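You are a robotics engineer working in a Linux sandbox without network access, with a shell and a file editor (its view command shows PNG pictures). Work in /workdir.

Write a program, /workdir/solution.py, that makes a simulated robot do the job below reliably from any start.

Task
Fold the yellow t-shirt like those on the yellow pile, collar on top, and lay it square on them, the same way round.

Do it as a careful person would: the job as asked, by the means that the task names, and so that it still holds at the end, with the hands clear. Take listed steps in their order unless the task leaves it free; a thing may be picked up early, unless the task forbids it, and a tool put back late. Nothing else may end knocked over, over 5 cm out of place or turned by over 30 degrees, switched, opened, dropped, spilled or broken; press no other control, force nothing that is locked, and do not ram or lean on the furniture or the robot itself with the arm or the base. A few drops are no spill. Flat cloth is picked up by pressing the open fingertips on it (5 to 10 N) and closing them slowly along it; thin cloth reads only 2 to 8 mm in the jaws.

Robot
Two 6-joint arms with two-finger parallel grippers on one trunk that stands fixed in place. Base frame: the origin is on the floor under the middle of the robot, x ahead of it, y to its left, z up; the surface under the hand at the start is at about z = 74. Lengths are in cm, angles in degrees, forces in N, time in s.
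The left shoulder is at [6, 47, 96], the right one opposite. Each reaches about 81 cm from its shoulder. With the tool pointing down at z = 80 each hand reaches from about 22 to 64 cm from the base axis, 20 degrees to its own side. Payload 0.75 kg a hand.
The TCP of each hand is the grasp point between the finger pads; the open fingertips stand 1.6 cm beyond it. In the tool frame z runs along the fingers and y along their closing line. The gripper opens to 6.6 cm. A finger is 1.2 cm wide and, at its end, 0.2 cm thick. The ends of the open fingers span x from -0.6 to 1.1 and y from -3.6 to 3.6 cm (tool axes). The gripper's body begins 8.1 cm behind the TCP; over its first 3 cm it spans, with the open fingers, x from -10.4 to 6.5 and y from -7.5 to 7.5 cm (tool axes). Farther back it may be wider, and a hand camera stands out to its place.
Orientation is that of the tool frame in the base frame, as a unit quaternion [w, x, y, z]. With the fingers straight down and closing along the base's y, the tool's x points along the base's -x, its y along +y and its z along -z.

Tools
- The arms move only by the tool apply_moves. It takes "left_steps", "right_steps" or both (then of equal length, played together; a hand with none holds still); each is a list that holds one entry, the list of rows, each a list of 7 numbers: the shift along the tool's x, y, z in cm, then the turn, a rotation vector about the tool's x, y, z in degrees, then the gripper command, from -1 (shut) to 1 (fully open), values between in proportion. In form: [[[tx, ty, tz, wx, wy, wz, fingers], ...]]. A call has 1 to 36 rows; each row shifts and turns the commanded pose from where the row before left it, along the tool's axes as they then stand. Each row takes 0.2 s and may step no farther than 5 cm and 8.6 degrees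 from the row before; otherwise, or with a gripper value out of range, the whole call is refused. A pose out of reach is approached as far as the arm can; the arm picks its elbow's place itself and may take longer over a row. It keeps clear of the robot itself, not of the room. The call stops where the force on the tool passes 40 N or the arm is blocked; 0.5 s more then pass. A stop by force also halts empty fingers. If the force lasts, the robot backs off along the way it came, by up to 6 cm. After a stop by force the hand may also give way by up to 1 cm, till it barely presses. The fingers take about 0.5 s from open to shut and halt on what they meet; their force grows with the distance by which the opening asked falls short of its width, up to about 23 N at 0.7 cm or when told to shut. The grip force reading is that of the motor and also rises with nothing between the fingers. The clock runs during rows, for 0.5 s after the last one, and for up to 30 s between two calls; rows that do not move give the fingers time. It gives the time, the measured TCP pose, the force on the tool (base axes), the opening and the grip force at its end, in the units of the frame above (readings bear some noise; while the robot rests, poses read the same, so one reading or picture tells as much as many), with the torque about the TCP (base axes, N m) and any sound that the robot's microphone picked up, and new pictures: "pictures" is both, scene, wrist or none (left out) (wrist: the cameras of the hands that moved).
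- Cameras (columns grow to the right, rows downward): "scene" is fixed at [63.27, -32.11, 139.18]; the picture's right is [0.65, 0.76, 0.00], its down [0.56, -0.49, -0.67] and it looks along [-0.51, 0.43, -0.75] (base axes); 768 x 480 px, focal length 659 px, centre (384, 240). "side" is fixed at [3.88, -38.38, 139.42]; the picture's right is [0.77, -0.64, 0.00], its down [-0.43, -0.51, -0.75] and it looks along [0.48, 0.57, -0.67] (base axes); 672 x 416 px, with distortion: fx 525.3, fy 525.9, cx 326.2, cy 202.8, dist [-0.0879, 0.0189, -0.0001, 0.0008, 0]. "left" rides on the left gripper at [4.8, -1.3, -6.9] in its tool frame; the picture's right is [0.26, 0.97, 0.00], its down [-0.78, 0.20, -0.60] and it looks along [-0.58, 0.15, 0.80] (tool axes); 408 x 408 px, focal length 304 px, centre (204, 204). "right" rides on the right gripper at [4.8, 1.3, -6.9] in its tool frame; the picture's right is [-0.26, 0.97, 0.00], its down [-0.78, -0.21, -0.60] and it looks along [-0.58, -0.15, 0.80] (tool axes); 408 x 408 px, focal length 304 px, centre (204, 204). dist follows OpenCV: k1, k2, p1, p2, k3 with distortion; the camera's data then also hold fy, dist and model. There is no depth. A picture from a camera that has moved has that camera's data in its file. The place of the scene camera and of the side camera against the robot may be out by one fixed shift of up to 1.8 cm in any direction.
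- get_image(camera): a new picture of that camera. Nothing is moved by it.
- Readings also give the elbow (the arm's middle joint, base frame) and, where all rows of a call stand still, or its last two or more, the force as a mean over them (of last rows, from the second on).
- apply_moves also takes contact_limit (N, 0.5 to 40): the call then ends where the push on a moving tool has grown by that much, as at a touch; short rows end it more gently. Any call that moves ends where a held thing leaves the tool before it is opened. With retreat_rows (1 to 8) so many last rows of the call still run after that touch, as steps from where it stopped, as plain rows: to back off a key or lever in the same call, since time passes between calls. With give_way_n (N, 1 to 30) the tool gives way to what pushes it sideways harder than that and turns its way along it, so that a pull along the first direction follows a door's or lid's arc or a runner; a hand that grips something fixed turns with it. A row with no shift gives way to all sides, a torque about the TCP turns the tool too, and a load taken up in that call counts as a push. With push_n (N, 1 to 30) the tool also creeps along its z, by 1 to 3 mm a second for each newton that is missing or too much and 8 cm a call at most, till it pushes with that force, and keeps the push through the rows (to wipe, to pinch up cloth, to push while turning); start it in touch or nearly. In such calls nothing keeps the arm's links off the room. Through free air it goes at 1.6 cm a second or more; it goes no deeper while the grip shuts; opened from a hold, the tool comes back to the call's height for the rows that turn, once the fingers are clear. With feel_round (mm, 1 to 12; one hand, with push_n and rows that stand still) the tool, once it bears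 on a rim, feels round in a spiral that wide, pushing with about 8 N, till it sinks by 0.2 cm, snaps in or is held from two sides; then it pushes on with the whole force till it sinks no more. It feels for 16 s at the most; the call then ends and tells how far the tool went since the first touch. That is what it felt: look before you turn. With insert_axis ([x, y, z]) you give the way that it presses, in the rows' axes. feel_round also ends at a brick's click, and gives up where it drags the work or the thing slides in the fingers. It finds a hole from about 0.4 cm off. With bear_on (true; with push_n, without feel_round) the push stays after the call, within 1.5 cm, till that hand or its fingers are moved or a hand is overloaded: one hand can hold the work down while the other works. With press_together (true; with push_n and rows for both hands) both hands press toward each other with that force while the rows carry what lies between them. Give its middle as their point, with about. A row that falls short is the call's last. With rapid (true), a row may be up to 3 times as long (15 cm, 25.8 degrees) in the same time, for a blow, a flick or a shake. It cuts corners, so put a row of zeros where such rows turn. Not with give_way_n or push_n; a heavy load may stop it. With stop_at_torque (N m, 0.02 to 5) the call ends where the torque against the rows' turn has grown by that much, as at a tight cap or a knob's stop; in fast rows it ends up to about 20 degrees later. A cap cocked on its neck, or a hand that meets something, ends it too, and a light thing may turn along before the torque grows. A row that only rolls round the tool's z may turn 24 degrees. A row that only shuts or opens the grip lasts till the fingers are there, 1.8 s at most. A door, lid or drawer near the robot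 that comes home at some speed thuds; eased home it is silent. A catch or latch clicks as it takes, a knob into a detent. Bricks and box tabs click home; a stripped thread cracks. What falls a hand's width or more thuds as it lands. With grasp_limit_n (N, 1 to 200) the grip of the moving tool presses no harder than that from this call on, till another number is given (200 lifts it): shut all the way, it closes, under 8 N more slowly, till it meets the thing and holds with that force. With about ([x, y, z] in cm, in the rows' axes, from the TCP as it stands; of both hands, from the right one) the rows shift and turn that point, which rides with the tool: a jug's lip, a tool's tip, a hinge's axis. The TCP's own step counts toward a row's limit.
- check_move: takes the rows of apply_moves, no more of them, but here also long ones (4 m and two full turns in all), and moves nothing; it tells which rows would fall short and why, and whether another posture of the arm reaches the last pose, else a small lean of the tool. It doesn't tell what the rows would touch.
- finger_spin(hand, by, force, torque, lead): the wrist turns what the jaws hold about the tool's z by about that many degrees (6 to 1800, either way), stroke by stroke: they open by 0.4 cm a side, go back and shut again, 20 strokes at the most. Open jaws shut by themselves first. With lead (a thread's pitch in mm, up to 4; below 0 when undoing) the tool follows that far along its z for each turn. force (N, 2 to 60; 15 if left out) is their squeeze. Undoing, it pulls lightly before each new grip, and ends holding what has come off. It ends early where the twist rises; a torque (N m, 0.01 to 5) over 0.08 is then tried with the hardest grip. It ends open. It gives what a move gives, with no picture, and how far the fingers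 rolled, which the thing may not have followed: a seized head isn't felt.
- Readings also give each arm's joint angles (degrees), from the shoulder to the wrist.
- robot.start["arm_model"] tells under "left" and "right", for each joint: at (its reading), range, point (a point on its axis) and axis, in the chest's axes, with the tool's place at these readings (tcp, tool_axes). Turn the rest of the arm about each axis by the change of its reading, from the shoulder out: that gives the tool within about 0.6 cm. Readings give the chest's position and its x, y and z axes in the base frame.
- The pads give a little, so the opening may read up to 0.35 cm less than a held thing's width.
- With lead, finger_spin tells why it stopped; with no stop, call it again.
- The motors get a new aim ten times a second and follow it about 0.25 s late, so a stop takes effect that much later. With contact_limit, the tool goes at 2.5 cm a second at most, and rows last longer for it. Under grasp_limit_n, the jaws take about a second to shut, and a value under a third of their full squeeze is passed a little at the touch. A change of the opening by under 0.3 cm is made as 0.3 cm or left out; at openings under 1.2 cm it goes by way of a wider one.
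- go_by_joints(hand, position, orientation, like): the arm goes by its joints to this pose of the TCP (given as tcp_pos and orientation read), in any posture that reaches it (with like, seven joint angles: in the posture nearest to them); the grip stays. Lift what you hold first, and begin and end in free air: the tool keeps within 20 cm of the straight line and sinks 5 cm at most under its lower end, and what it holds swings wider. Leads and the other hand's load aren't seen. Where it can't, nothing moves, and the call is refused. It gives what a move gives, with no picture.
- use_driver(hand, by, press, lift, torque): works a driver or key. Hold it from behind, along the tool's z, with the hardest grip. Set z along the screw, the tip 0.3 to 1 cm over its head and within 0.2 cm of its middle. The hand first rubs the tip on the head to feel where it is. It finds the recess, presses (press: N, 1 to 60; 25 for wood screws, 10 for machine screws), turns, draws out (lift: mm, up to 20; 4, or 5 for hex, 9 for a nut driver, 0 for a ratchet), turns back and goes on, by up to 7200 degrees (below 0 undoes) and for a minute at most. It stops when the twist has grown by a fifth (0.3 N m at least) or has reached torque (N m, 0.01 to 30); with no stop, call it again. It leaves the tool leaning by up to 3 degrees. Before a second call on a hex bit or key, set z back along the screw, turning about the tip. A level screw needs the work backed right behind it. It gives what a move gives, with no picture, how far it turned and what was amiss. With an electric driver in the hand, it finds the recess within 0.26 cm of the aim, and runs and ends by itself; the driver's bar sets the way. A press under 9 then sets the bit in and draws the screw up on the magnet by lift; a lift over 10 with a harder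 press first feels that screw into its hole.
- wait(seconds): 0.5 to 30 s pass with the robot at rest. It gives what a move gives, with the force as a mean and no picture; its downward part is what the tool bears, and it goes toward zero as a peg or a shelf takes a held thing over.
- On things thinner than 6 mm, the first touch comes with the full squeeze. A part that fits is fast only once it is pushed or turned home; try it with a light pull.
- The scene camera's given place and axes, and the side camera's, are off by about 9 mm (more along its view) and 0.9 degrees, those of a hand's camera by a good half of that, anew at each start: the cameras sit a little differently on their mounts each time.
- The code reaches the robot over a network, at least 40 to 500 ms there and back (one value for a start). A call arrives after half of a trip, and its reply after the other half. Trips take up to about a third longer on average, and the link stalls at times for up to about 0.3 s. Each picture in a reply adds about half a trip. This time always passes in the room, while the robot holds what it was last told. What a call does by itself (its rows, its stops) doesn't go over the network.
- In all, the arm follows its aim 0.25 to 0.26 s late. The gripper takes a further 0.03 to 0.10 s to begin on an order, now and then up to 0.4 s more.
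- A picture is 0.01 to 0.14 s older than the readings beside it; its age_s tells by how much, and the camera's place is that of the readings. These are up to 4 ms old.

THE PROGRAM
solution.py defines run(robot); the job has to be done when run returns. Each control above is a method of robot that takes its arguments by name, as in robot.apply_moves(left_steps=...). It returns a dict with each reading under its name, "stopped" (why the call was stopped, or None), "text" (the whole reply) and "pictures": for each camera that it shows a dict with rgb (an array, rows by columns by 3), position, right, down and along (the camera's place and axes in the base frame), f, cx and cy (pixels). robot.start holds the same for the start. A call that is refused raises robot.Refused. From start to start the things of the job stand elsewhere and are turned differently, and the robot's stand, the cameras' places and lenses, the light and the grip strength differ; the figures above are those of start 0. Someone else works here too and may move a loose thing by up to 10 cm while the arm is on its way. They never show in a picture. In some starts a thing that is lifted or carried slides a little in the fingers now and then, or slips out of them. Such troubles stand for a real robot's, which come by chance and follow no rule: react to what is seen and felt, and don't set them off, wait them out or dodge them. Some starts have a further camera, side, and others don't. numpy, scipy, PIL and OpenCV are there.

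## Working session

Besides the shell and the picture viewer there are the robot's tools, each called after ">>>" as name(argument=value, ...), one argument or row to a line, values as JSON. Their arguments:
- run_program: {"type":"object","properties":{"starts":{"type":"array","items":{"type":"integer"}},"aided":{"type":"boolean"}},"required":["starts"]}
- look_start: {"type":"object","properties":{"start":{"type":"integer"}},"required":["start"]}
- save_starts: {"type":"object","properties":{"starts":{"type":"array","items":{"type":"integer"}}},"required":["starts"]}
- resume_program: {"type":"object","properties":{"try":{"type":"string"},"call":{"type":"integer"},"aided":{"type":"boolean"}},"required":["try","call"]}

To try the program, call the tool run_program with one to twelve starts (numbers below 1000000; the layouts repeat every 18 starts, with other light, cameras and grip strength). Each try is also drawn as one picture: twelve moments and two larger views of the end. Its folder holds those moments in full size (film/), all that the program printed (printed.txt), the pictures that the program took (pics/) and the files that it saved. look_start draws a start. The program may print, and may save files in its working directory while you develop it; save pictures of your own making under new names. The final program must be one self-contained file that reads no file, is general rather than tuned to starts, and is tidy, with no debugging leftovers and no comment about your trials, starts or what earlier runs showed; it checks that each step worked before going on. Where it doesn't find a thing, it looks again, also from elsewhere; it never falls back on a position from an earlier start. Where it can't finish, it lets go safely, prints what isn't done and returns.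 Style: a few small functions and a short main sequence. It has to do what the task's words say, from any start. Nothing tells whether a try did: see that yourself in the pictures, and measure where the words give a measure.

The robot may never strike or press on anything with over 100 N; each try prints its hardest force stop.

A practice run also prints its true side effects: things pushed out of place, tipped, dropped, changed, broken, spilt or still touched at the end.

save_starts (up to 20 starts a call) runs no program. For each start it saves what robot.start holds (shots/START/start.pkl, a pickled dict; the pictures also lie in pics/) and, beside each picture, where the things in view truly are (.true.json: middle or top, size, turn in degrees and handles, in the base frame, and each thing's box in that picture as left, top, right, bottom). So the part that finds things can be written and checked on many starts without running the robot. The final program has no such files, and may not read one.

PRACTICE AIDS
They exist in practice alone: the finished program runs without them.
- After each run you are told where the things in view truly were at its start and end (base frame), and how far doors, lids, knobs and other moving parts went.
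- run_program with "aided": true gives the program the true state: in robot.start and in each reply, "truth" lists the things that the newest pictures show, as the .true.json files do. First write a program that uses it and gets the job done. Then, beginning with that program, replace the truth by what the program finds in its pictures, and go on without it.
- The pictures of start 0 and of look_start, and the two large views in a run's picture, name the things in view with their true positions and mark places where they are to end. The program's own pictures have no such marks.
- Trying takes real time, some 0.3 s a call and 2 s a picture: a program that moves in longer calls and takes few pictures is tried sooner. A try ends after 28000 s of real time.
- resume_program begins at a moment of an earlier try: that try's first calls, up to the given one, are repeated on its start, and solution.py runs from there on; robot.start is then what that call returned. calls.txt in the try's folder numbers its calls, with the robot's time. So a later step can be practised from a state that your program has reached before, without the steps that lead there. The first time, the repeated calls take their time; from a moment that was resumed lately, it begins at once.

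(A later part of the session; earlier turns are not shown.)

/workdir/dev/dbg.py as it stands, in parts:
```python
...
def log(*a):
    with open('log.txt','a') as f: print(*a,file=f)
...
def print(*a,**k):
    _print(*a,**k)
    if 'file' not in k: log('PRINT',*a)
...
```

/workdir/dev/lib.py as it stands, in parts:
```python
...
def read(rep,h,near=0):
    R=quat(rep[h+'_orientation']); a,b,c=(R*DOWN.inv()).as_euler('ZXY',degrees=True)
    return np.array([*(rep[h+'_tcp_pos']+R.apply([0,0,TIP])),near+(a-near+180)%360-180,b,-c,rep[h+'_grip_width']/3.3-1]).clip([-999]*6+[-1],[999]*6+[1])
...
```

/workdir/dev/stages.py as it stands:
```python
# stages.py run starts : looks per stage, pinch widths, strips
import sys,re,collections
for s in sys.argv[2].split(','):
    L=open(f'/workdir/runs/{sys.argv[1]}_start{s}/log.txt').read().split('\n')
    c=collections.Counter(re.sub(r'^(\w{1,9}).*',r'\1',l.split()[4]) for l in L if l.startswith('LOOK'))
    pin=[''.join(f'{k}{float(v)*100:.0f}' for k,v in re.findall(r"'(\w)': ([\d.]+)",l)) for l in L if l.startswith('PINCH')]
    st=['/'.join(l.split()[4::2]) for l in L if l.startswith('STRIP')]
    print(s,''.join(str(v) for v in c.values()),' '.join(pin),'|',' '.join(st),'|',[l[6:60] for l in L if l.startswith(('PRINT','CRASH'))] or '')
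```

View /tmp/a.png

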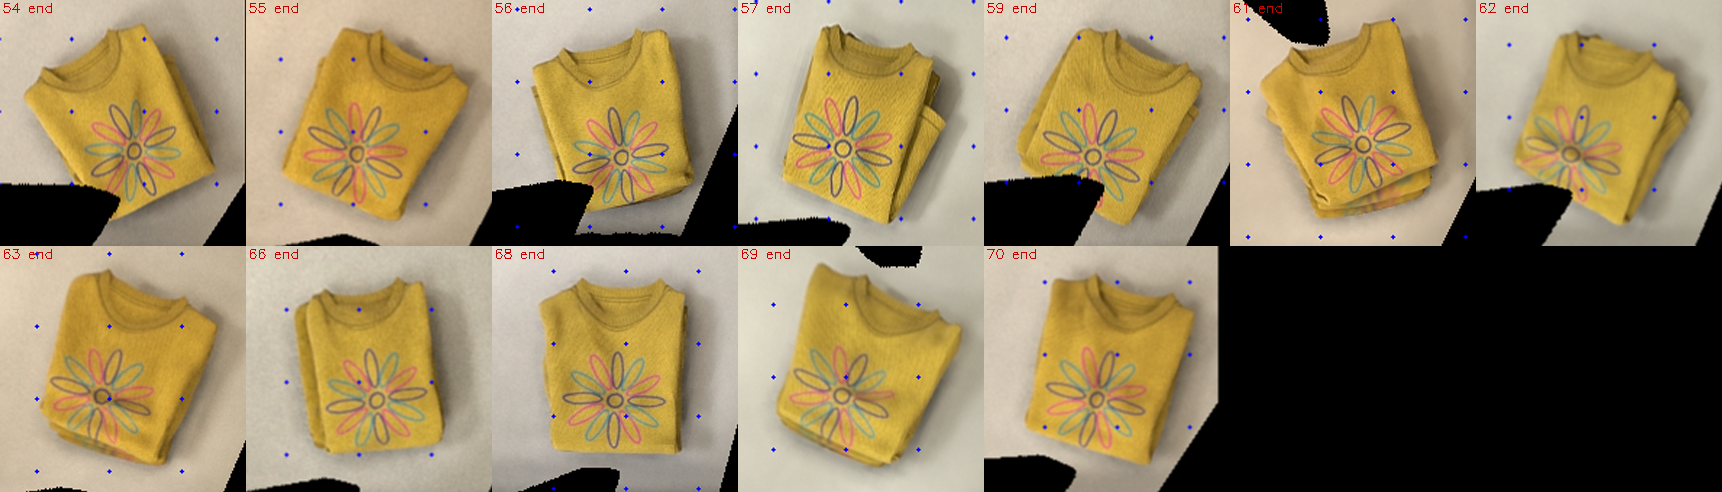

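```bash
cd /workdir && for s in 55 57 66 70 54 56; do echo == $s; grep -n "put_pile_back\|PUSH\|push_pile" runs/029_start$s/log.txt | grep -A6 -m1 "PUSH l" | cut -c1-200; done; grep -h "would meet" runs/029_start63/log.txt runs/029_start59/log.txt | head -2 | cut -c150-500
```

```text
== 55
239:PUSH l 31.2-0.1j 2 > 34.2-12.7j 25 chord 13.0+0.0j off -3.8 cost 3.9
240:111 slide/push_pile/hover t=306 l [ 27.1  12.6  78.6 -86.6  -0.9  17.6   1. ] off [-0.4  0.3 -0.5 -0.7 -0.3 -0.9] F [ 1.2 -0.5  1. ] w 6.6 
241:112 slide/push_pile/hover t=308 l [ 27.1  12.6  75.2 -86.5  -0.8  17.5   1. ] off [-0.3  0.3 -0.6 -0.5 -0.2 -0.6] F [ 0.5 -0.4  1.6] w 6.6 
242:113 put_pile_back/slide/push_pile t=310 l [ 27.1  12.6  75.2 -86.5  -0.8  17.5   1. ] off [-0.3  0.4 -0.8 -0.8  0.1 -0.7] F [ 0.8 -2.7  1. ] w 6.6 
243:114 put_pile_back/slide/push_pile t=312 l [ 26.2   2.9  74.6 -76.1  -1.2  17.3   1. ] off [ 1.4  5.2 -0.2 -0.8 -1.5 -1.3] F [ 0.  -0.6  5.9] w 6.58 ERR stopped in row 7 (left hand): the force on t
253:LOOK 17 call 118 put_pile_back/slide/pile [('neck', [42.9, -0.7, 78.3], 'own', [[37.9, 2.9, 79.2], [39.4, -2.2, 79.3], [35.2, 2.9, 79.4], [35.0, -1.8, 80.4]], 'cor', [[43.3, -9.4, 79.5], [40.8, 9.
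255:PUSH l 31.9-1.1j 6 > 37.3-15.7j 34 chord 15.5+0.0j off -3.8 cost 3.7
== 57
257:PUSH l 31.1-0.0j 7 > 36.5-14.5j 30 chord 15.5+0.5j off -3.4 cost 3.5
258:118 slide/push_pile/hover t=320 l [ 26.1  12.2  78.6 -78.7  -0.8  18.9   1. ] off [ 0.   0.8 -0.7 -0.8 -0.5 -1.4] F [ 0.5 -0.6  1.9] w 6.6 
259:119 slide/push_pile/hover t=322 l [ 26.1  12.2  75.2 -78.5  -0.5  18.7   1. ] off [ 0.   0.9 -0.5  0.  -0.7 -1. ] F [-2.5  4.1 11.9] w 6.56 
260:120 put_pile_back/slide/push_pile t=324 l [ 26.1  12.2  75.2 -78.5  -0.5  18.7   1. ] off [ 0.   0.9 -0.5  0.2 -0.7 -1. ] F [-1.3  4.5 11.6] w 6.56 
261:121 put_pile_back/slide/push_pile t=325 l [ 26.6   1.5  74.9 -68.5  -2.   18.9   1. ] off [-0.  10.9 -0.2 -7.8 -0.1 -1.4] F [ 1.2 -1.6  3.3] w 6.6 ERR stopped in row 3 (left hand): the force on th
271:LOOK 17 call 125 put_pile_back/slide/pile [('neck', [41.7, 2.8, 78.3], 'own', [[35.8, 2.6, 79.2], [36.6, -4.4, 79.4], [34.1, 4.9, 79.6], [31.4, 0.0, 81.0]], 'cor', [[43.0, -5.8, 79.3], [40.7, 9.7,
273:PUSH l 30.9+0.0j 7 > 36.5-14.5j 30 chord 15.6+0.7j off -3.6 cost 3.9
== 66
234:PUSH l 31.2-2.3j 7 > 34.3-17.5j 16 chord 15.5+0.0j off -1.3 cost 3.2
235:103 slide/push_pile/hover t=290 l [ 28.5  10.2  78.6 -80.1  -0.1  19.8   1. ] off [-0.1  0.9 -0.9 -0.1 -0.5 -1.2] F [ 0.9 -0.1  1.2] w 6.58 
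236:104 slide/push_pile/hover t=291 l [ 28.5  10.2  75.2 -79.9   0.2  19.6   1. ] off [-0.   0.9 -0.4  0.6 -0.5 -0.9] F [-4.5  7.8 17.7] w 6.53 
237:105 put_pile_back/slide/push_pile t=294 l [ 28.5  10.2  75.2 -79.9   0.2  19.6   1. ] off [-0.1  0.9 -0.4  0.5 -0.4 -0.9] F [-4.   6.6 14.8] w 6.55 
238:106 put_pile_back/slide/push_pile t=295 l [ 29.2   0.2  75.  -76.3  -1.1  20.    1. ] off [-0.5 10.3 -0.2 -1.2 -0.3 -2.5] F [ 0.5 -2.4  1.4] w 6.58 ERR stopped in row 3 (left hand): the force on t
248:LOOK 15 call 110 put_pile_back/slide/pile [('neck', [42.1, -1.9, 78.3], 'own', [[39.1, -0.3, 79.0], [35.6, -4.2, 79.3], [34.6, 2.9, 79.4], [33.8, -1.7, 80.1]], 'cor', [[42.8, -10.3, 79.2], [41.6, 
250:PUSH l 31.2-2.2j 7 > 34.4-17.4j 17 chord 15.5+0.0j off -1.3 cost 3.1
== 70
223:PUSH l 31.8-0.4j 4 > 35.3-15.5j 22 chord 15.5+0.0j off -2.5 cost 3.2
224:100 slide/push_pile/hover t=256 l [ 28.4  12.2  78.6 -78.9  -2.9  19.    1. ] off [ 0.   0.7 -0.4 -0.3 -0.5 -0.8] F [ 0.3 -0.3  1.7] w 6.58 
225:101 slide/push_pile/hover t=257 l [ 28.4  12.2  75.2 -78.6  -2.5  18.7   1. ] off [ 0.   0.7 -0.4  0.2 -0.4 -1. ] F [-1.7  3.   9. ] w 6.55 
226:102 put_pile_back/slide/push_pile t=259 l [ 28.4  12.2  75.2 -78.6  -2.5  18.7   1. ] off [-0.   0.7 -0.4  0.1 -0.2 -1. ] F [1.2 0.9 6.9] w 6.57 
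227:103 put_pile_back/slide/push_pile t=262 l [ 28.2   1.7  75.  -70.7  -3.9  18.5   1. ] off [ 0.4  4.  -0.2 -1.  -0.2 -0.9] F [ 0.4 -2.4  4.3] w 6.57 ERR stopped in row 8 (left hand): the force on t
237:LOOK 15 call 107 put_pile_back/slide/pile [('neck', [43.3, -1.2, 78.3], 'own', [[34.2, 6.4, 80.0], [40.1, -4.1, 79.1], [35.4, 0.9, 80.9], [33.9, 3.7, 81.4]], 'cor', [[44.5, -10.0, 79.4], [39.7, 8.
239:PUSH l 32.5-3.4j 9 > 35.5-16.0j 17 chord 13.0+0.0j off -1.3 cost 3.1
== 54
220:PUSH l 32.4-1.3j 3 > 32.1-14.3j -5 chord 13.0+0.0j off 1.3 cost 3.1
221: 99 slide/push_pile/hover t=284 l [ 33.   11.5  78.6 -90.5   2.9  15.    1. ] off [ 0.1  0.3 -0.3 -0.8 -0.6 -1.1] F [ 0.3 -0.1  1.6] w 6.6 
222:100 slide/push_pile/hover t=286 l [ 33.   11.5  75.2 -90.7   2.8  15.1   1. ] off [-0.1  0.5 -0.5 -0.1 -0.5 -1.3] F [ 1.1 -1.7  1.7] w 6.6 
223:101 put_pile_back/slide/push_pile t=288 l [ 33.   11.5  75.2 -90.7   2.8  15.1   1. ] off [-0.1  0.5 -1.1  0.1 -0.4 -1.2] F [0.3 0.7 5.7] w 6.6 
224:102 put_pile_back/slide/push_pile t=290 l [ 33.9   2.7  74.4 -93.8   3.1  15.1   1. ] off [-0.   0.6 -0.1  0.  -0.5 -0.5] F [-1.4  4.   1. ] w 6.6 
225:103 put_pile_back/slide/push_pile t=293 l [ 34.2  -4.5  74.4 -97.5   3.4  14.8   1. ] off [ 0.1  0.1 -0.1  0.   0.2 -0.1] F [-2.9  7.7  2.9] w 6.6 
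226:104 put_pile_back/slide/push_pile t=294 l [ 34.5  -2.4  76.  -97.5   3.6  14.8   1. ] off [-0.7 -0.4 -1.4 -0.7 -0.6 -1. ] F [ 4.5 -5.4 -1.7] w 6.6 
== 56
211:PUSH l 32.1-0.5j 1 > 32.0-14.5j 0 chord 14.0-0.2j off 0.2 cost 3.1
212: 93 slide/push_pile/hover t=256 l [ 32.2  12.2  78.6 -86.   -0.1  18.    1. ] off [-0.1  0.4 -0.5 -0.6 -0.2 -0.7] F [ 0.6 -0.9  1.2] w 6.59 
213: 94 slide/push_pile/hover t=258 l [ 32.2  12.2  75.2 -85.9   0.1  17.8   1. ] off [-0.2  0.4 -0.6 -0.6 -0.5 -0.5] F [ 0.9 -0.8  1.7] w 6.59 
214: 95 put_pile_back/slide/push_pile t=260 l [ 32.2  12.2  75.2 -85.9   0.1  17.8   1. ] off [-0.2  0.4 -0.8 -0.8 -0.2 -0.6] F [ 2.2 -2.1  1.1] w 6.59 
215: 96 put_pile_back/slide/push_pile t=262 l [ 32.2   2.4  74.6 -86.5  -0.4  18.2   1. ] off [ 0.3  0.8 -0.1  1.2 -0.4 -0.9] F [-1.7  4.5  1.3] w 6.59 
216: 97 put_pile_back/slide/push_pile t=264 l [ 32.2  -4.5  74.6 -87.1  -0.7  18.3   1. ] off [ 0.   0.  -0.  -0.5  0.2 -0.1] F [-2.8  5.8  2. ] w 6.58 
217: 98 put_pile_back/slide/push_pile t=265 l [ 32.2  -2.5  76.  -87.6  -0.5  18.2   1. ] off [-0.8 -0.3 -1.5 -0.6 -0.7 -1.2] F [ 3.7 -3.8 -3.4] w 6.59 
6.6 ERR left hand out of reach, approached as far as the arm can: row 2 (row 2: the arm would meet the robot's body; short by 0.9 cm and 1.0 degrees)
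6.6 ERR left hand out of reach, approached as far as the arm can: row 1 (row 1: the arm would meet the robot's body; short by 0.7 cm and 1.0 degrees)
```

```bash
cd /workdir && python3 dev/pick.py 029 57,61,62,66 f1,f2,turn,shove,tuck,dock,laid 1900; python3 dev/stages.py 029 54,55,56,57,59,61,62,63,66,68,69,70
```

```text
54 2121111323 l31r35 l33r20 r33 l48r31 l29r62 | 41.7/16.3 41.5/16.0 40.4/16.7 32.5/14.4 31.1/16.3 | 
55 2121111524 l34r60 l60r62 l67r29 l82r29 | 42.5/16.0 41.5/16.3 41.2/16.2 33.3/16.3 32.3/16.3 | ['A move was cut short: stopped in row 7 (left hand): th']
56 2121111223 l30r34 l29r35 l61r38 l29r19 r61 | 41.9/16.0 41.0/16.0 40.0/16.8 30.8/16.0 30.8/15.8 | 
57 2121111524 l32r38 l36r40 l16r72 l48 l22r0 l66r70 | 42.6/15.0 42.2/15.2 42.1/15.3 32.8/15.2 31.8/14.9 | ['A move was cut short: stopped in row 3 (left hand): th']
59 2121111423 l51r36 l30r33 l33r51 l15r66 l63 | 42.1/16.0 42.0/15.5 41.6/15.5 32.4/15.6 31.5/15.6 | 
61 2121111223 l31r33 l29r35 l29r39 l69r72 l18r47 l22 l20 l59 l34 | 41.5/16.8 41.3/16.3 40.3/16.8 32.1/16.1 32.0/16.3 | 
62 2121111624 l29r31 l31r34 l60r60 l31r31 l19r36 l46 | 42.3/15.8 42.6/15.5 42.3/16.0 31.5/15.8 30.8/15.8 | ['A move was cut short: stopped in row 3 (left hand): th']
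63 2121111523 l30r35 l35r57 l40r50 l25r5 r47 | 42.9/16.5 42.7/16.3 40.8/16.8 30.3/16.3 29.8/16.3 | 
66 2121111323 l32r35 l32r32 l23r20 l49r64 l20r26 l49 | 42.2/14.0 40.8/14.5 40.7/14.0 32.5/14.9 31.3/14.9 | ['A move was cut short: stopped in row 3 (left hand): th']
68 2121221223 l32r33 l32r57 l40r61 l68r58 l61r66 | 42.2/14.9 41.2/14.8 39.8/14.5 39.3/15.0 34.7/14.6 26.3/14.7 26.3/14.8 | ['A move was cut short: stopped in row 7 (left hand): th', 'A move was cut short: stopped in row 7 (left hand): th']
69 2121111323 l30r34 l61r32 l43r30 l34r62 | 43.1/15.8 42.3/15.5 41.8/15.8 32.8/15.8 31.3/15.9 | 
70 2121111324 l31r57 l32r22 r34 l43r43 l32r64 | 42.3/16.3 42.1/16.0 39.7/17.1 31.8/16.0 30.3/15.9 | ['A move was cut short: stopped in row 8 (left hand): th']
```

View /tmp/a.png

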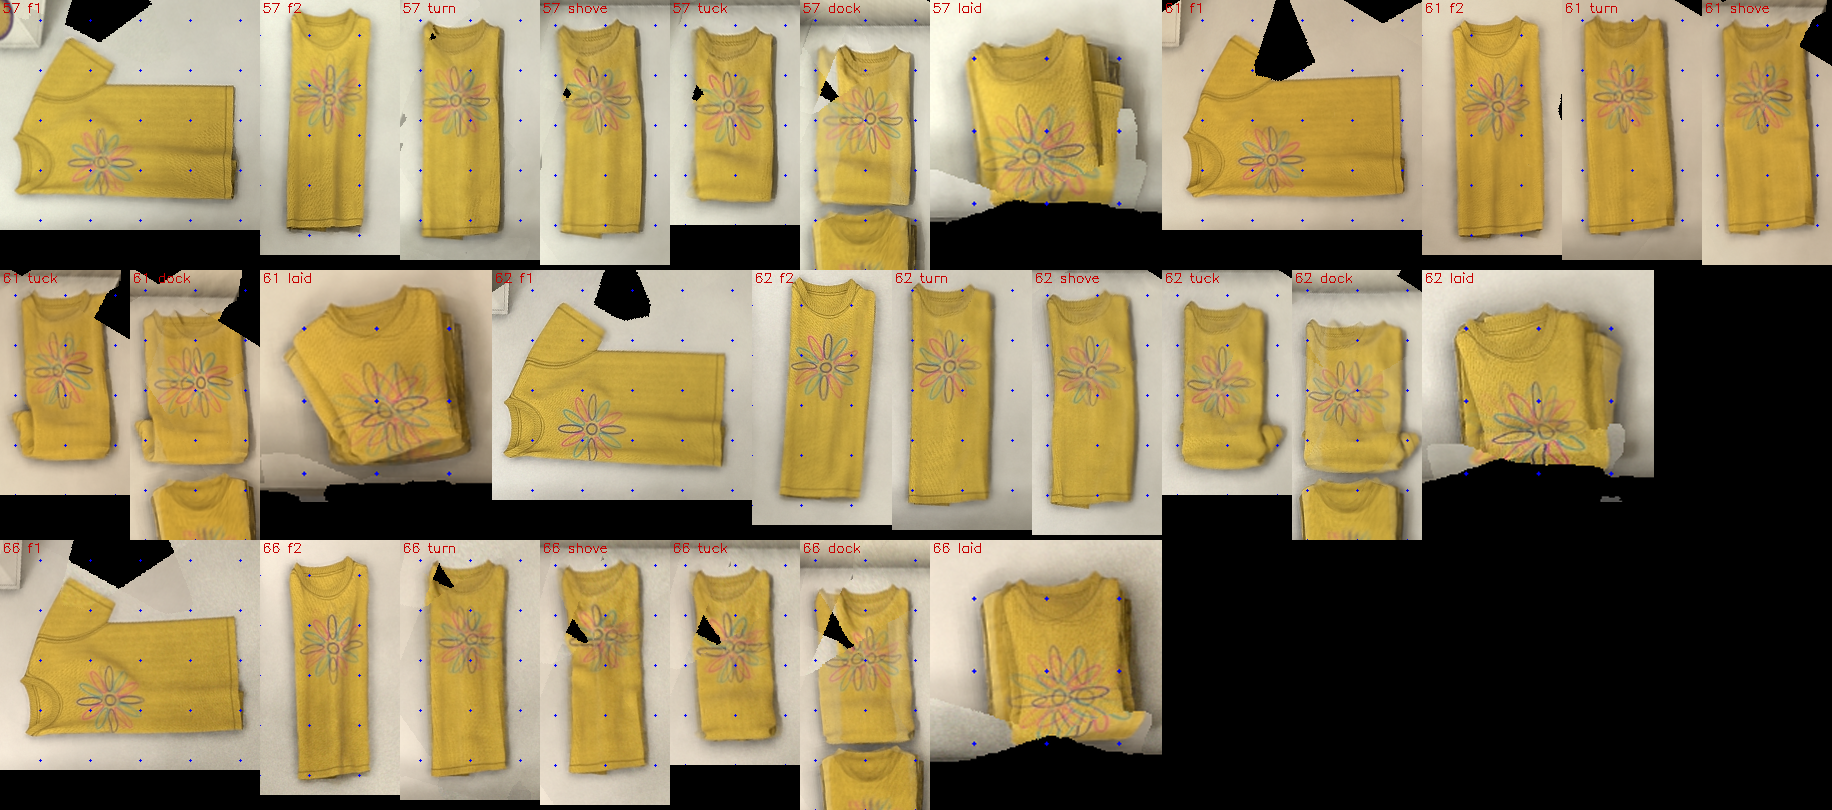

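```bash
cd /workdir && cat dev/stages.py; cat > dev/hems.py <<'E'
# hem corners (lateral, + = left) relative to the strip's axis after each stage
import sys,re,glob,numpy as np
for run in sys.argv[1].split(','):
  for d in sorted(glob.glob(f'/workdir/runs/{run}_start*'),key=lambda d:int(d.split('start')[1])):
    L=open(d+'/log.txt').read().split('\n'); out=[]; last=None; pins=[]; tag=''
    for l in L:
        if l.startswith('LOOK'):
            tag=l.split()[4]; e=eval(l[l.index('['):]); n=[x for x in e if x[0]=='neck']; last=n[0] if n else None
            T=[x for x in e if x[0]!='neck' and x[0][2]>76]
            if 'drag' in ''.join(pins) and last and T and 'L:' not in ''.join(out):
                f=lambda p:(complex(*p[:2])-complex(*T[0][0][:2]))/np.exp(1j*np.radians(T[0][1]+90))
                out.append('L: %+5.1f %+5.1f u%.0f/%.0f'%(f(last[3][0]).imag,f(last[3][1]).imag,f(last[3][0]).real,f(last[3][1]).real))
        if 'drag_onto' in l: pins.append('drag')
        if l.startswith('PINCH'): out.append('['+'/'.join('%d'%round(100*float(x)) for x in re.findall(r'[\d.]+',l))+']')
        if l.startswith('STRIP') and last and 'lay' not in tag and 'pile' not in tag:
            p=l.split(); o=complex(p[1]); a=np.exp(1j*np.radians(float(p[2])))
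            f=lambda q:(complex(*q[:2])-o)/a
            h=sorted([f(last[3][0]).imag,f(last[3][1]).imag],reverse=True)
            out.append('w%s %+4.1f %+4.1f'%(p[6],f(last[3][0]).imag,f(last[3][1]).imag))
    i=[k for k,o in enumerate(out) if o[0]=='w'][0]
    print(run,d.split('start')[1],out[i],'|',' '.join(out[i+2:]))
E
python3 dev/hems.py 024,026,029
```

```text
# stages.py run starts : looks per stage, pinch widths, strips
import sys,re,collections
for s in sys.argv[2].split(','):
    L=open(f'/workdir/runs/{sys.argv[1]}_start{s}/log.txt').read().split('\n')
    c=collections.Counter(re.sub(r'^(\w{1,9}).*',r'\1',l.split()[4]) for l in L if l.startswith('LOOK'))
    pin=[''.join(f'{k}{float(v)*100:.0f}' for k,v in re.findall(r"'(\w)': ([\d.]+)",l)) for l in L if l.startswith('PINCH')]
    st=['/'.join(l.split()[4::2]) for l in L if l.startswith('STRIP')]
    print(s,''.join(str(v) for v in c.values()),' '.join(pin),'|',' '.join(st),'|',[l[6:60] for l in L if l.startswith(('PRINT','CRASH'))] or '')
024 0 w16.5 +1.7 -2.7 | w16.3 +1.7 -2.7 [55/74] w16.3 +3.1 -3.3 [59/59] L:  +2.2  -4.1 u11/6
024 1 w16.6 +1.1 -1.0 | w16.8 +0.6 -1.9 [36/64] w16.8 +4.1 -3.0 [58/36] L:  +5.2  -2.0 u7/10
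024 2 w16.8 +2.9 -3.8 | w17.0 +3.8 -4.4 [62/62] w16.1 +4.3 -5.6 [33/34] L:  +6.6  -6.1 u6/2
024 3 w15.8 +2.3 -3.2 | w15.8 +3.1 -3.4 [44/48] w15.5 +6.1 -4.8 [29/18] [187] [51] L:  +3.9  -5.2 u6/3
024 4 w16.8 +0.4 -2.7 | w17.3 +1.1 -3.5 [67/60] w17.1 +2.3 -4.5 [58/34] L:  +5.0  -3.5 u5/3
024 11 w16.5 +2.6 -2.6 | w16.5 +3.0 -2.8 [115/123] [62/23] [0] [0] [23] [17] w16.3 +4.6 -3.0 [33/20] [20] [0] [33/35] L: +11.9  -1.3 u5/8
024 12 w15.5 +1.3 -1.9 | w15.5 +1.6 -2.0 [54/65] w15.9 +3.1 -2.3 [31/68] L:  +5.2  -0.9 u4/2
024 13 w17.5 +3.1 -2.8 | w17.8 +3.0 -4.3 [44/63] w17.5 +3.6 -4.6 [22/22] [70/41] L:  +4.1  -5.6 u8/3
024 14 w15.8 +2.4 -3.3 | w16.0 +2.8 -3.7 [57/68] w15.5 +5.0 -4.0 [23/65] [65] L:  +8.5  -2.0 u1/8
024 15 w15.8 +2.4 -1.5 | w15.8 +2.9 -1.8 [119/108] [55/64] [39/55] w15.6 +6.7 -3.1 [64/63] [35/20] [60] L: +10.2  -3.0 u5/5
024 16 w16.5 +1.9 -3.2 | w16.5 +2.4 -4.1 [42/65] w16.3 +3.5 -4.3 [30/35] L:  +4.8  -3.2 u6/6
024 17 w15.0 +0.4 +0.0 | w15.0 +1.2 -0.3 [67/62] w15.5 +3.1 -1.6 [67/37] L:  +4.5  -0.6 u3/6
026 36 w16.0 +1.5 -1.3 | w16.1 +2.0 -3.3 [64/43] w15.2 +5.9 -5.3 [22/31] [46] L:  +5.7  -5.0 u8/8
026 37 w15.8 +1.5 -4.2 | w15.8 +2.1 -4.4 [63/43] w15.3 +2.3 -5.6 [31/22] [72] L:  +4.6  -3.8 u4/7
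026 40 w16.3 +2.0 -3.3 | w17.0 +3.1 -5.2 [64/64] w16.6 +5.3 -6.7 [25/45] L:  +7.2  -6.4 u6/7
026 41 w16.8 +2.5 -3.8 | w17.0 +2.8 -4.5 [61/67] w16.5 +3.7 -3.5 [20/17] [58/70] L:  -0.4  -6.3 u8/7
026 42 w17.1 +3.0 -2.0 | w17.5 +3.5 -3.5 [54/42] w16.8 +3.8 -6.3 [35/32] L:  +5.3  -4.3 u7/8
026 43 w16.9 +4.3 -2.6 | w17.0 +2.7 -4.7 [28/45] w16.8 +4.4 -5.8 [15/65] [23] [0] [45] L:  +2.1  -8.3 u12/5
026 45 w17.3 +3.3 -2.0 | w17.3 +2.8 -3.9 [61/59] [32/51] w16.8 +5.0 -4.9 [0/34] [17] [27] L:  -0.1 -10.0 u12/8
026 46 w15.9 +3.3 -1.7 | w16.5 +3.6 -2.6 [57/43] w16.1 +6.0 -2.1 [68/65] L:  +6.6  -2.8 u7/5
026 47 w15.5 +0.2 -1.3 | w15.8 +0.0 -2.1 [60/55] w15.5 +4.7 -3.6 [40/45] L:  +5.9  -3.6 u8/7
026 49 w15.8 +1.6 -2.4 | w16.0 +1.8 -3.2 [125/109] [42/64] [42/54] w15.8 +3.5 -3.2 [38/58] L:  +4.1  -3.8 u2/7
026 51 w15.5 +1.8 -2.0 | w15.5 +1.0 -2.7 [154/179] [30/67] w15.5 +1.6 -3.9 [72/59] [21/21] [25/67] L:  +2.0  -6.4 u6/6
026 53 w15.3 +0.2 -0.0 | w15.5 +0.8 -0.1 [67/28] w16.0 +0.8 -1.3 [28/20] [45] L:  +0.7  -1.4 u6/6
029 54 w16.3 +2.6 -2.1 | w16.7 +3.4 -2.7 [48/31] w14.4 +3.8 -4.1 [29/62] L:  +2.1  -6.7 u6/6
029 55 w16.0 +1.1 -1.7 | w16.2 +0.8 -2.6 [67/29] w16.3 +1.8 -4.1 [82/29] L:  +3.2  -2.0 u6/6
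029 56 w16.0 +2.9 -2.2 | w16.8 +3.0 -3.3 [61/38] w16.0 +3.7 -5.1 [29/19] [61] L:  +5.0  -4.6 u8/5
029 57 w15.0 +0.7 -0.7 | w15.3 +0.7 -1.0 [16/72] [48] w15.2 +3.4 -0.7 [22/0] [66/70] L:  +1.7  -5.3 u3/4
029 59 w16.0 +2.2 -2.4 | w15.5 +1.4 -3.5 [33/51] w15.6 +2.5 -4.7 [15/66] [63] L:  +0.8  -6.5 u7/8
029 61 w16.8 +2.2 -2.8 | w16.8 +1.7 -3.9 [29/39] w16.1 +8.5 -4.7 [69/72] [18/47] [22] [20] [59] [34] L: +10.9  -0.9 u8/6
029 62 w15.8 +1.7 -1.8 | w16.0 +1.0 -3.9 [60/60] [31/31] w15.8 +2.7 -11.1 [19/36] [46] L:  -0.6  -9.7 u9/7
029 63 w16.5 +1.4 -1.9 | w16.8 +1.1 -3.9 [40/50] w16.3 +3.2 -6.1 [25/5] [47] L:  +2.5  -7.1 u10/8
029 66 w14.0 +0.1 +0.4 | w14.0 +1.1 +0.8 [23/20] [49/64] w14.9 +1.4 -2.2 [20/26] [49] L:  +0.6  -3.2 u6/3
029 68 w14.9 +1.5 -1.9 | w14.5 +2.6 -2.3 w15.0 +2.7 -2.5 [40/61] w14.6 +6.9 -4.3 [68/58] w14.7 +4.0 -3.6 [61/66] L:  +9.1  -2.1 u5/5
029 69 w15.8 +0.7 -1.6 | w15.8 +0.4 -2.4 [43/30] w15.8 +1.9 -7.8 [34/62] L:  +3.4  -8.2 u2/6
029 70 w16.3 +2.7 -3.1 | w17.1 +3.2 -3.6 [43/43] w16.0 +5.0 -4.2 [32/64] L: +10.4  -1.6 u2/6
```

```bash
cd /workdir && ls runs/029_start70 runs/029_start70/film; python3 -c "
from PIL import Image
import glob
for f in sorted(glob.glob('runs/029_start70/film/*'))[-3:]+['runs/029_start70/film.png']: print(f,Image.open(f).size)"; cat dev/pick.py
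```

```text
runs/029_start70:
L01.png
L02.png
L03.png
L04.png
L05.png
L06.png
L07.png
L08.png
L09.png
L10.png
L11.png
L12.png
L13.png
L14.png
L15.png
L16.png
L17.png
L18.png
calls.txt
film
film.png
log.txt
pics
printed.txt
solution.py

runs/029_start70/film:
00_0s.png
01_17s.png
02_48s.png
03_67s.png
04_87s.png
05_108s.png
06_138s.png
07_167s.png
08_198s.png
09_236s.png
10_293s.png
11_334s.png
runs/029_start70/film/09_236s.png (640, 400)
runs/029_start70/film/10_293s.png (640, 400)
runs/029_start70/film/11_334s.png (640, 400)
runs/029_start70/film.png (1280, 1000)
# pick.py run starts tag[,tag] [width]: ortho looks chosen by stage. tags: spin f1 f2 turn shove tuck dock laid end
import sys,glob,re,cv2,os,numpy as np
run,starts,tags=sys.argv[1],sys.argv[2].split(','),sys.argv[3].split(','); W=int(sys.argv[4]) if len(sys.argv)>4 else 1900
if os.path.exists('/tmp/a.png'): os.remove('/tmp/a.png')
BOX=dict(spin=(18,73,-26,28),f1=(28,74,-24,28),f2=(30,58,-24,27),turn=(22,74,-14,14),shove=(32,85,-13,13),tuck=(40,85,-13,13),dock=(30,84,-13,13),laid=(16,48,-16,16))
ims=[]
for s in starts:
    d=f'/workdir/runs/{run}_start{s}'; L=open(d+'/log.txt').read().split('\n')
    looks=[(int(m[1]),m[2]) for m in (re.match(r'LOOK (\d+) call \d+ (\S+)',l) for l in L) if m]
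    for t in tags:
        key,i=dict(spin=('crosswise',-1),f1=('fold_sides',0),f2=('fold_sides',-1),turn=('collar_away',-1),shove=('make_room',-1),tuck=('tuck_hem',-1),dock=('lay_on',0),laid=('lay_on',-1),end=('',-1))[t]
        try: n=[k for k,c in looks if key in c][i]
        except IndexError: continue
        im=cv2.imread(f'{d}/L{n:02d}.png')
        if t=='end':
            p=complex(re.findall(r'PILE [\d.]+ ([\d.]+[+-][\d.]+j)',' '.join(L))[-1]); b=(p.real-17,p.real+17,p.imag-17,p.imag+17)
        else: b=BOX[t]
        o=cv2.warpAffine(im,np.array([[1,0,-(34-b[3])*5],[0,1,-(86-b[1])*5]],float),(int((b[3]-b[2])*5),int((b[1]-b[0])*5)))
        if t in('laid','end'): o=cv2.resize(o,None,fx=1.45,fy=1.45,interpolation=cv2.INTER_CUBIC)
        if t=='f2': o=np.ascontiguousarray(np.rot90(o,-1))
        cv2.putText(o,f'{s} {t}',(2,12),0,.45,(0,0,200),1); ims.append(o)
H=max(i.shape[0] for i in ims); rows=[[]]
for i in ims:
    if sum(j.shape[1] for j in rows[-1])+i.shape[1]>W: rows.append([])
    rows[-1].append(np.pad(i,((0,H-i.shape[0]),(0,0),(0,0))))
rows=[np.hstack(r) for r in rows]; w=max(r.shape[1] for r in rows)
cv2.imwrite('/tmp/a.png',np.vstack([np.pad(r,((0,0),(0,w-r.shape[1]),(0,0))) for r in rows]))
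```

View /workdir/runs/029_start70/film.png

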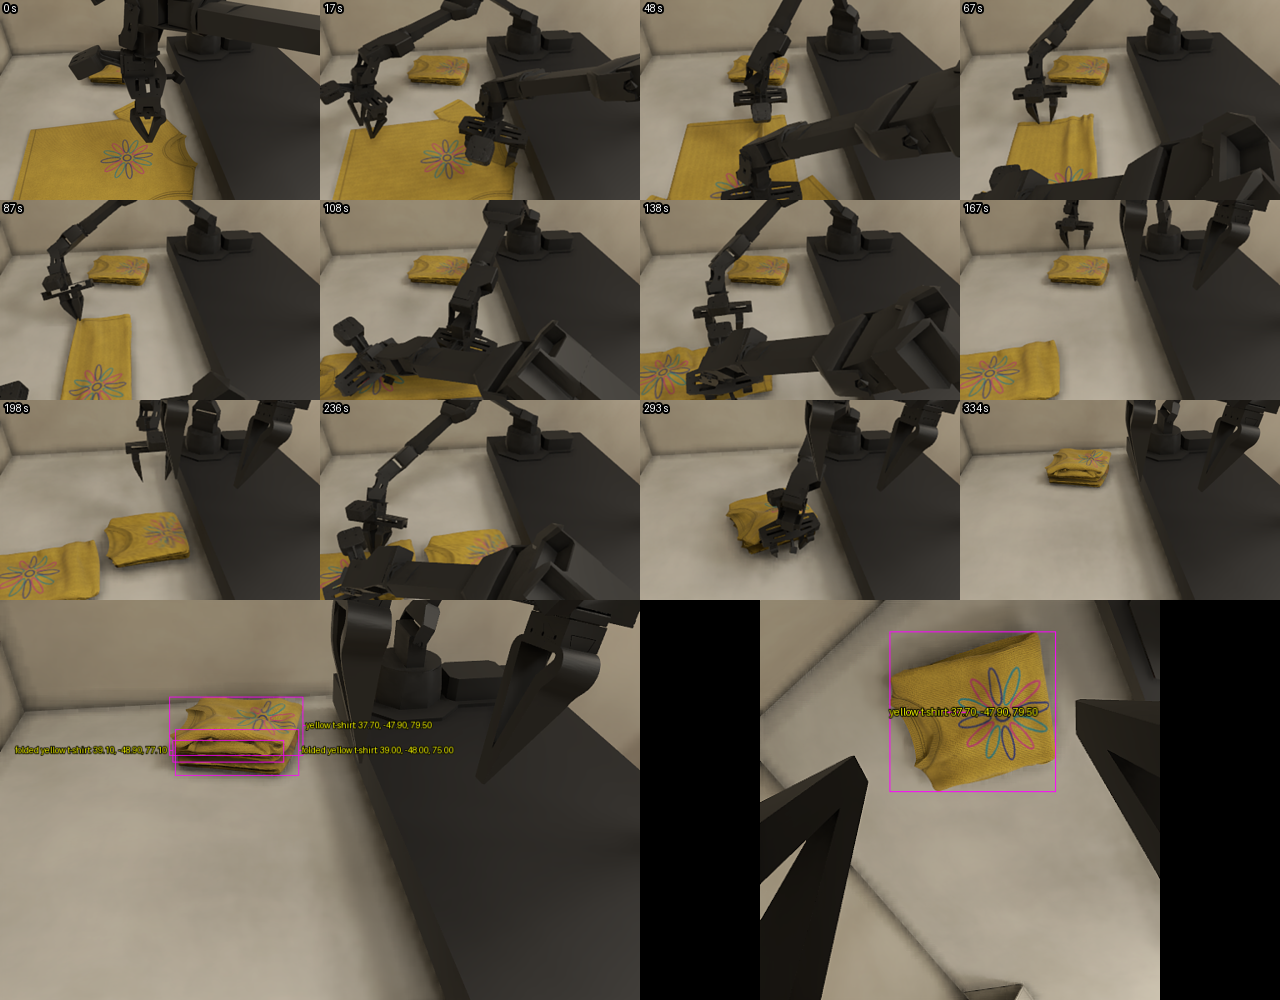

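```bash
cd /workdir && cat dev/fold1.py; python3 dev/fold1.py 029; cat dev/widths.py; python3 dev/widths.py 029 54,55,56,57,59,61,62,63,66,68,69,70
```

```text
# fold1.py runs: shoulder half width on the first folded side after fold 1 and fold 2, from the profile and the true neck
import re,sys,glob,numpy as np
for run in sys.argv[1].split(','):
  for f in sorted(glob.glob(f'/workdir/runs/{run}_start*/log.txt'),key=lambda f:int(re.search(r'start(\d+)',f)[1])):
    L=open(f).read().split('\n'); out=[]; neck=None; fit=None
    for i,l in enumerate(L):
        if l.startswith('PINCH') and len(out)<6 and 'fold_side' in L[i-1]: out.append('/'.join(re.findall(r'[\d.]+',l)))
        if l.startswith('LOOK'):
            st='fold_sides' in l[:60]
            for e in eval(l[l.index('['):]):
                if e[0]=='neck': neck=complex(*e[1][:2])
        if l.startswith('PROF') and st:
            o=complex(l.split()[1]); lo=np.array(re.search(r'lo \[([^\]]*)',l)[1].split(),float); hi=np.array(re.search(r'hi \[([^\]]*)',l)[1].split(),float)
            d=o.real-neck.real
            out.append('lo'+str(np.round(-(lo+d),1)[[0,1,3,5,6]])+(' hi'+str(np.round(hi+d,1)[[0,1,3,5,6]]) if hi.max()<16 else ''))
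    print(run[1:],re.search(r'start(\d+)',f)[1],*out)
29 54 0.31/0.35 lo[5.7 5.7 6.  5.5 5. ] 0.33/0.2 0.33 lo[7.3 6.8 6.6 6.6 6.8] hi[ 9.9  9.4  9.7  9.7 10.2]
29 55 0.34/0.6 lo[6.3 6.6 6.6 6.6 6.6] 0.6/0.62 lo[7.3 7.3 6.8 7.3 7.5] hi[9.2 9.  9.  9.  8.7]
29 56 0.3/0.34 lo[5.3 5.3 5.1 5.6 5.3] 0.29/0.35 lo[6.8 6.3 5.8 5.6 5.6] hi[ 9.4  9.7 10.2 10.7 10.9]
29 57 0.32/0.38 lo[5.8 5.8 6.3 6.5 6.8] 0.36/0.4 lo[6.4 6.4 6.9 7.4 7.7] hi[8.6 8.1 7.8 7.6 7.3]
29 59 0.51/0.36 lo[7.6 7.9 7.4 7.4 7.1] 0.3/0.33 lo[9.2 8.7 8.7 8.2 8.2] hi[7.  7.  7.3 7.5 7.8]
29 61 0.31/0.33 lo[6.2 6.2 6.5 6.5 6.2] 0.29/0.35 lo[7.4 7.1 6.9 6.6 6.6] hi[ 8.9  9.1 10.1 10.4 10.4]
29 62 0.29/0.31 lo[4.9 5.4 6.2 6.7 6.7] 0.31/0.34 lo[6.  6.2 6.7 7.5 8. ] hi[10.   9.8  9.   8.3  7.8]
29 63 0.3/0.35 lo[5.2 5.5 5.7 6.  6. ] 0.35/0.57 lo[6.  6.  6.  6.5 6.5] hi[11.  10.5 10.5  9.8  9.5]
29 66 0.32/0.35 lo[5.5 5.5 5.5 5.2 5. ] 0.32/0.32 lo[6.5 6.  5.5 5.  4.7] hi[8.8 8.5 8.8 8.8 8.8]
29 68 0.32/0.33 lo[6.1 6.1 6.4 6.6 6.6] 0.32/0.57 lo[6.4 6.1 6.1 6.1 6.1] hi[8.6 8.6 8.9 9.1 9.4]
29 69 0.3/0.34 lo[5.1 5.6 5.8 6.3 6.6] 0.61/0.32 lo[6.1 6.3 6.3 6.6 6.8] hi[10.4 10.2  9.7  8.9  8.9]
29 70 0.31/0.57 lo[6.4 6.6 7.1 7.1 7.1] 0.32/0.22 0.34 lo[7.1 7.1 7.6 8.4 8.6] hi[8.9 8.6 8.6 8.6 8.6]
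# widths.py run starts: per stage, half widths left/right of the neck line at the shoulder corners, and at the other end
import re,sys,numpy as np
for s in sys.argv[2].split(','):
    L=open(f'runs/{sys.argv[1]}_start{s}/log.txt').read().split('\n'); out={}; after=False
    for l in L:
        after|='drag_onto' in l
        if l.startswith('LOOK'):
            k=[k for k in('fold_sides','make_room','tuck_hem','lay_on','square','put_pile') if k in l[:70]]
            if not k or (k[0]=='lay_on' and not after): continue
            for e in eval(l[l.index('['):]):
                if e[0]=='neck':
                    n=complex(*e[1][:2]); c=sorted((complex(*p[:2]) for p in e[5]),key=lambda p:abs(p-n)); d=(c[0]+c[1]-c[2]-c[3]); d/=abs(d)
                    q=[((p-n)/d).imag for p in c]; out[k[0][:4]]='%.1f/%.1f(%.1f)'%(max(q[:2]),-min(q[:2]),abs(q[2]-q[3]))
    print(s,'  '.join(k+' '+v for k,v in out.items()))
54 fold 7.9/9.2(16.4)  make 7.9/9.5(17.8)  tuck 7.8/9.3(17.7)  lay_ 9.7/9.7(18.3)  put_ 9.8/9.7(18.1)
55 fold 7.9/8.3(16.3)  make 7.9/8.6(16.9)  tuck 7.9/8.5(14.9)  lay_ 9.9/8.7(17.6)  put_ 9.9/8.7(17.0)
56 fold 5.6/8.6(16.3)  make 7.1/8.7(17.5)  tuck 5.6/8.6(17.6)  lay_ 9.7/9.0(18.2)  put_ 9.7/8.9(17.9)
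57 fold 5.4/8.7(14.6)  make 5.5/9.0(15.8)  tuck 5.3/8.9(15.5)  lay_ 7.0/8.7(15.8)  put_ 7.0/8.7(15.9)
59 fold 7.8/7.7(16.5)  make 8.3/7.8(17.0)  tuck 8.6/7.7(15.0)  lay_ 8.9/8.0(16.3)  put_ 8.9/8.5(16.4)
61 fold 8.0/8.5(16.4)  make 8.0/8.5(17.6)  tuck 8.1/8.5(18.5)  lay_ 11.1/9.2(16.7)  put_ 11.6/9.1(16.9)
62 fold 5.4/9.4(15.9)  make 5.5/9.5(15.8)  tuck 5.4/9.3(16.5)  lay_ 5.5/14.4(17.0)  put_ 5.3/13.7(16.2)
63 fold 5.4/10.3(16.1)  make 5.4/10.5(16.6)  tuck 5.4/10.3(16.5)  lay_ 9.5/11.1(17.8)  put_ 8.9/10.9(17.2)
66 fold 5.4/8.5(14.3)  make 5.5/8.6(15.8)  tuck 5.4/8.5(14.5)  lay_ 6.9/8.4(16.0)  put_ 6.8/8.4(16.0)
68 fold 6.7/8.5(16.4)  make 5.3/8.8(17.0)  tuck 5.4/8.6(16.3)  lay_ 10.7/8.7(17.2)  put_ 10.9/8.7(17.2)
69 fold 5.3/9.4(15.5)  make 5.4/9.7(16.5)  tuck 5.5/9.5(15.5)  lay_ 10.7/9.8(16.4)  put_ 10.7/10.0(16.4)
70 fold 7.7/8.5(17.0)  make 7.9/8.7(18.0)  tuck 7.6/8.6(17.1)  lay_ 10.6/8.9(17.3)  put_ 10.7/8.8(17.3)
```

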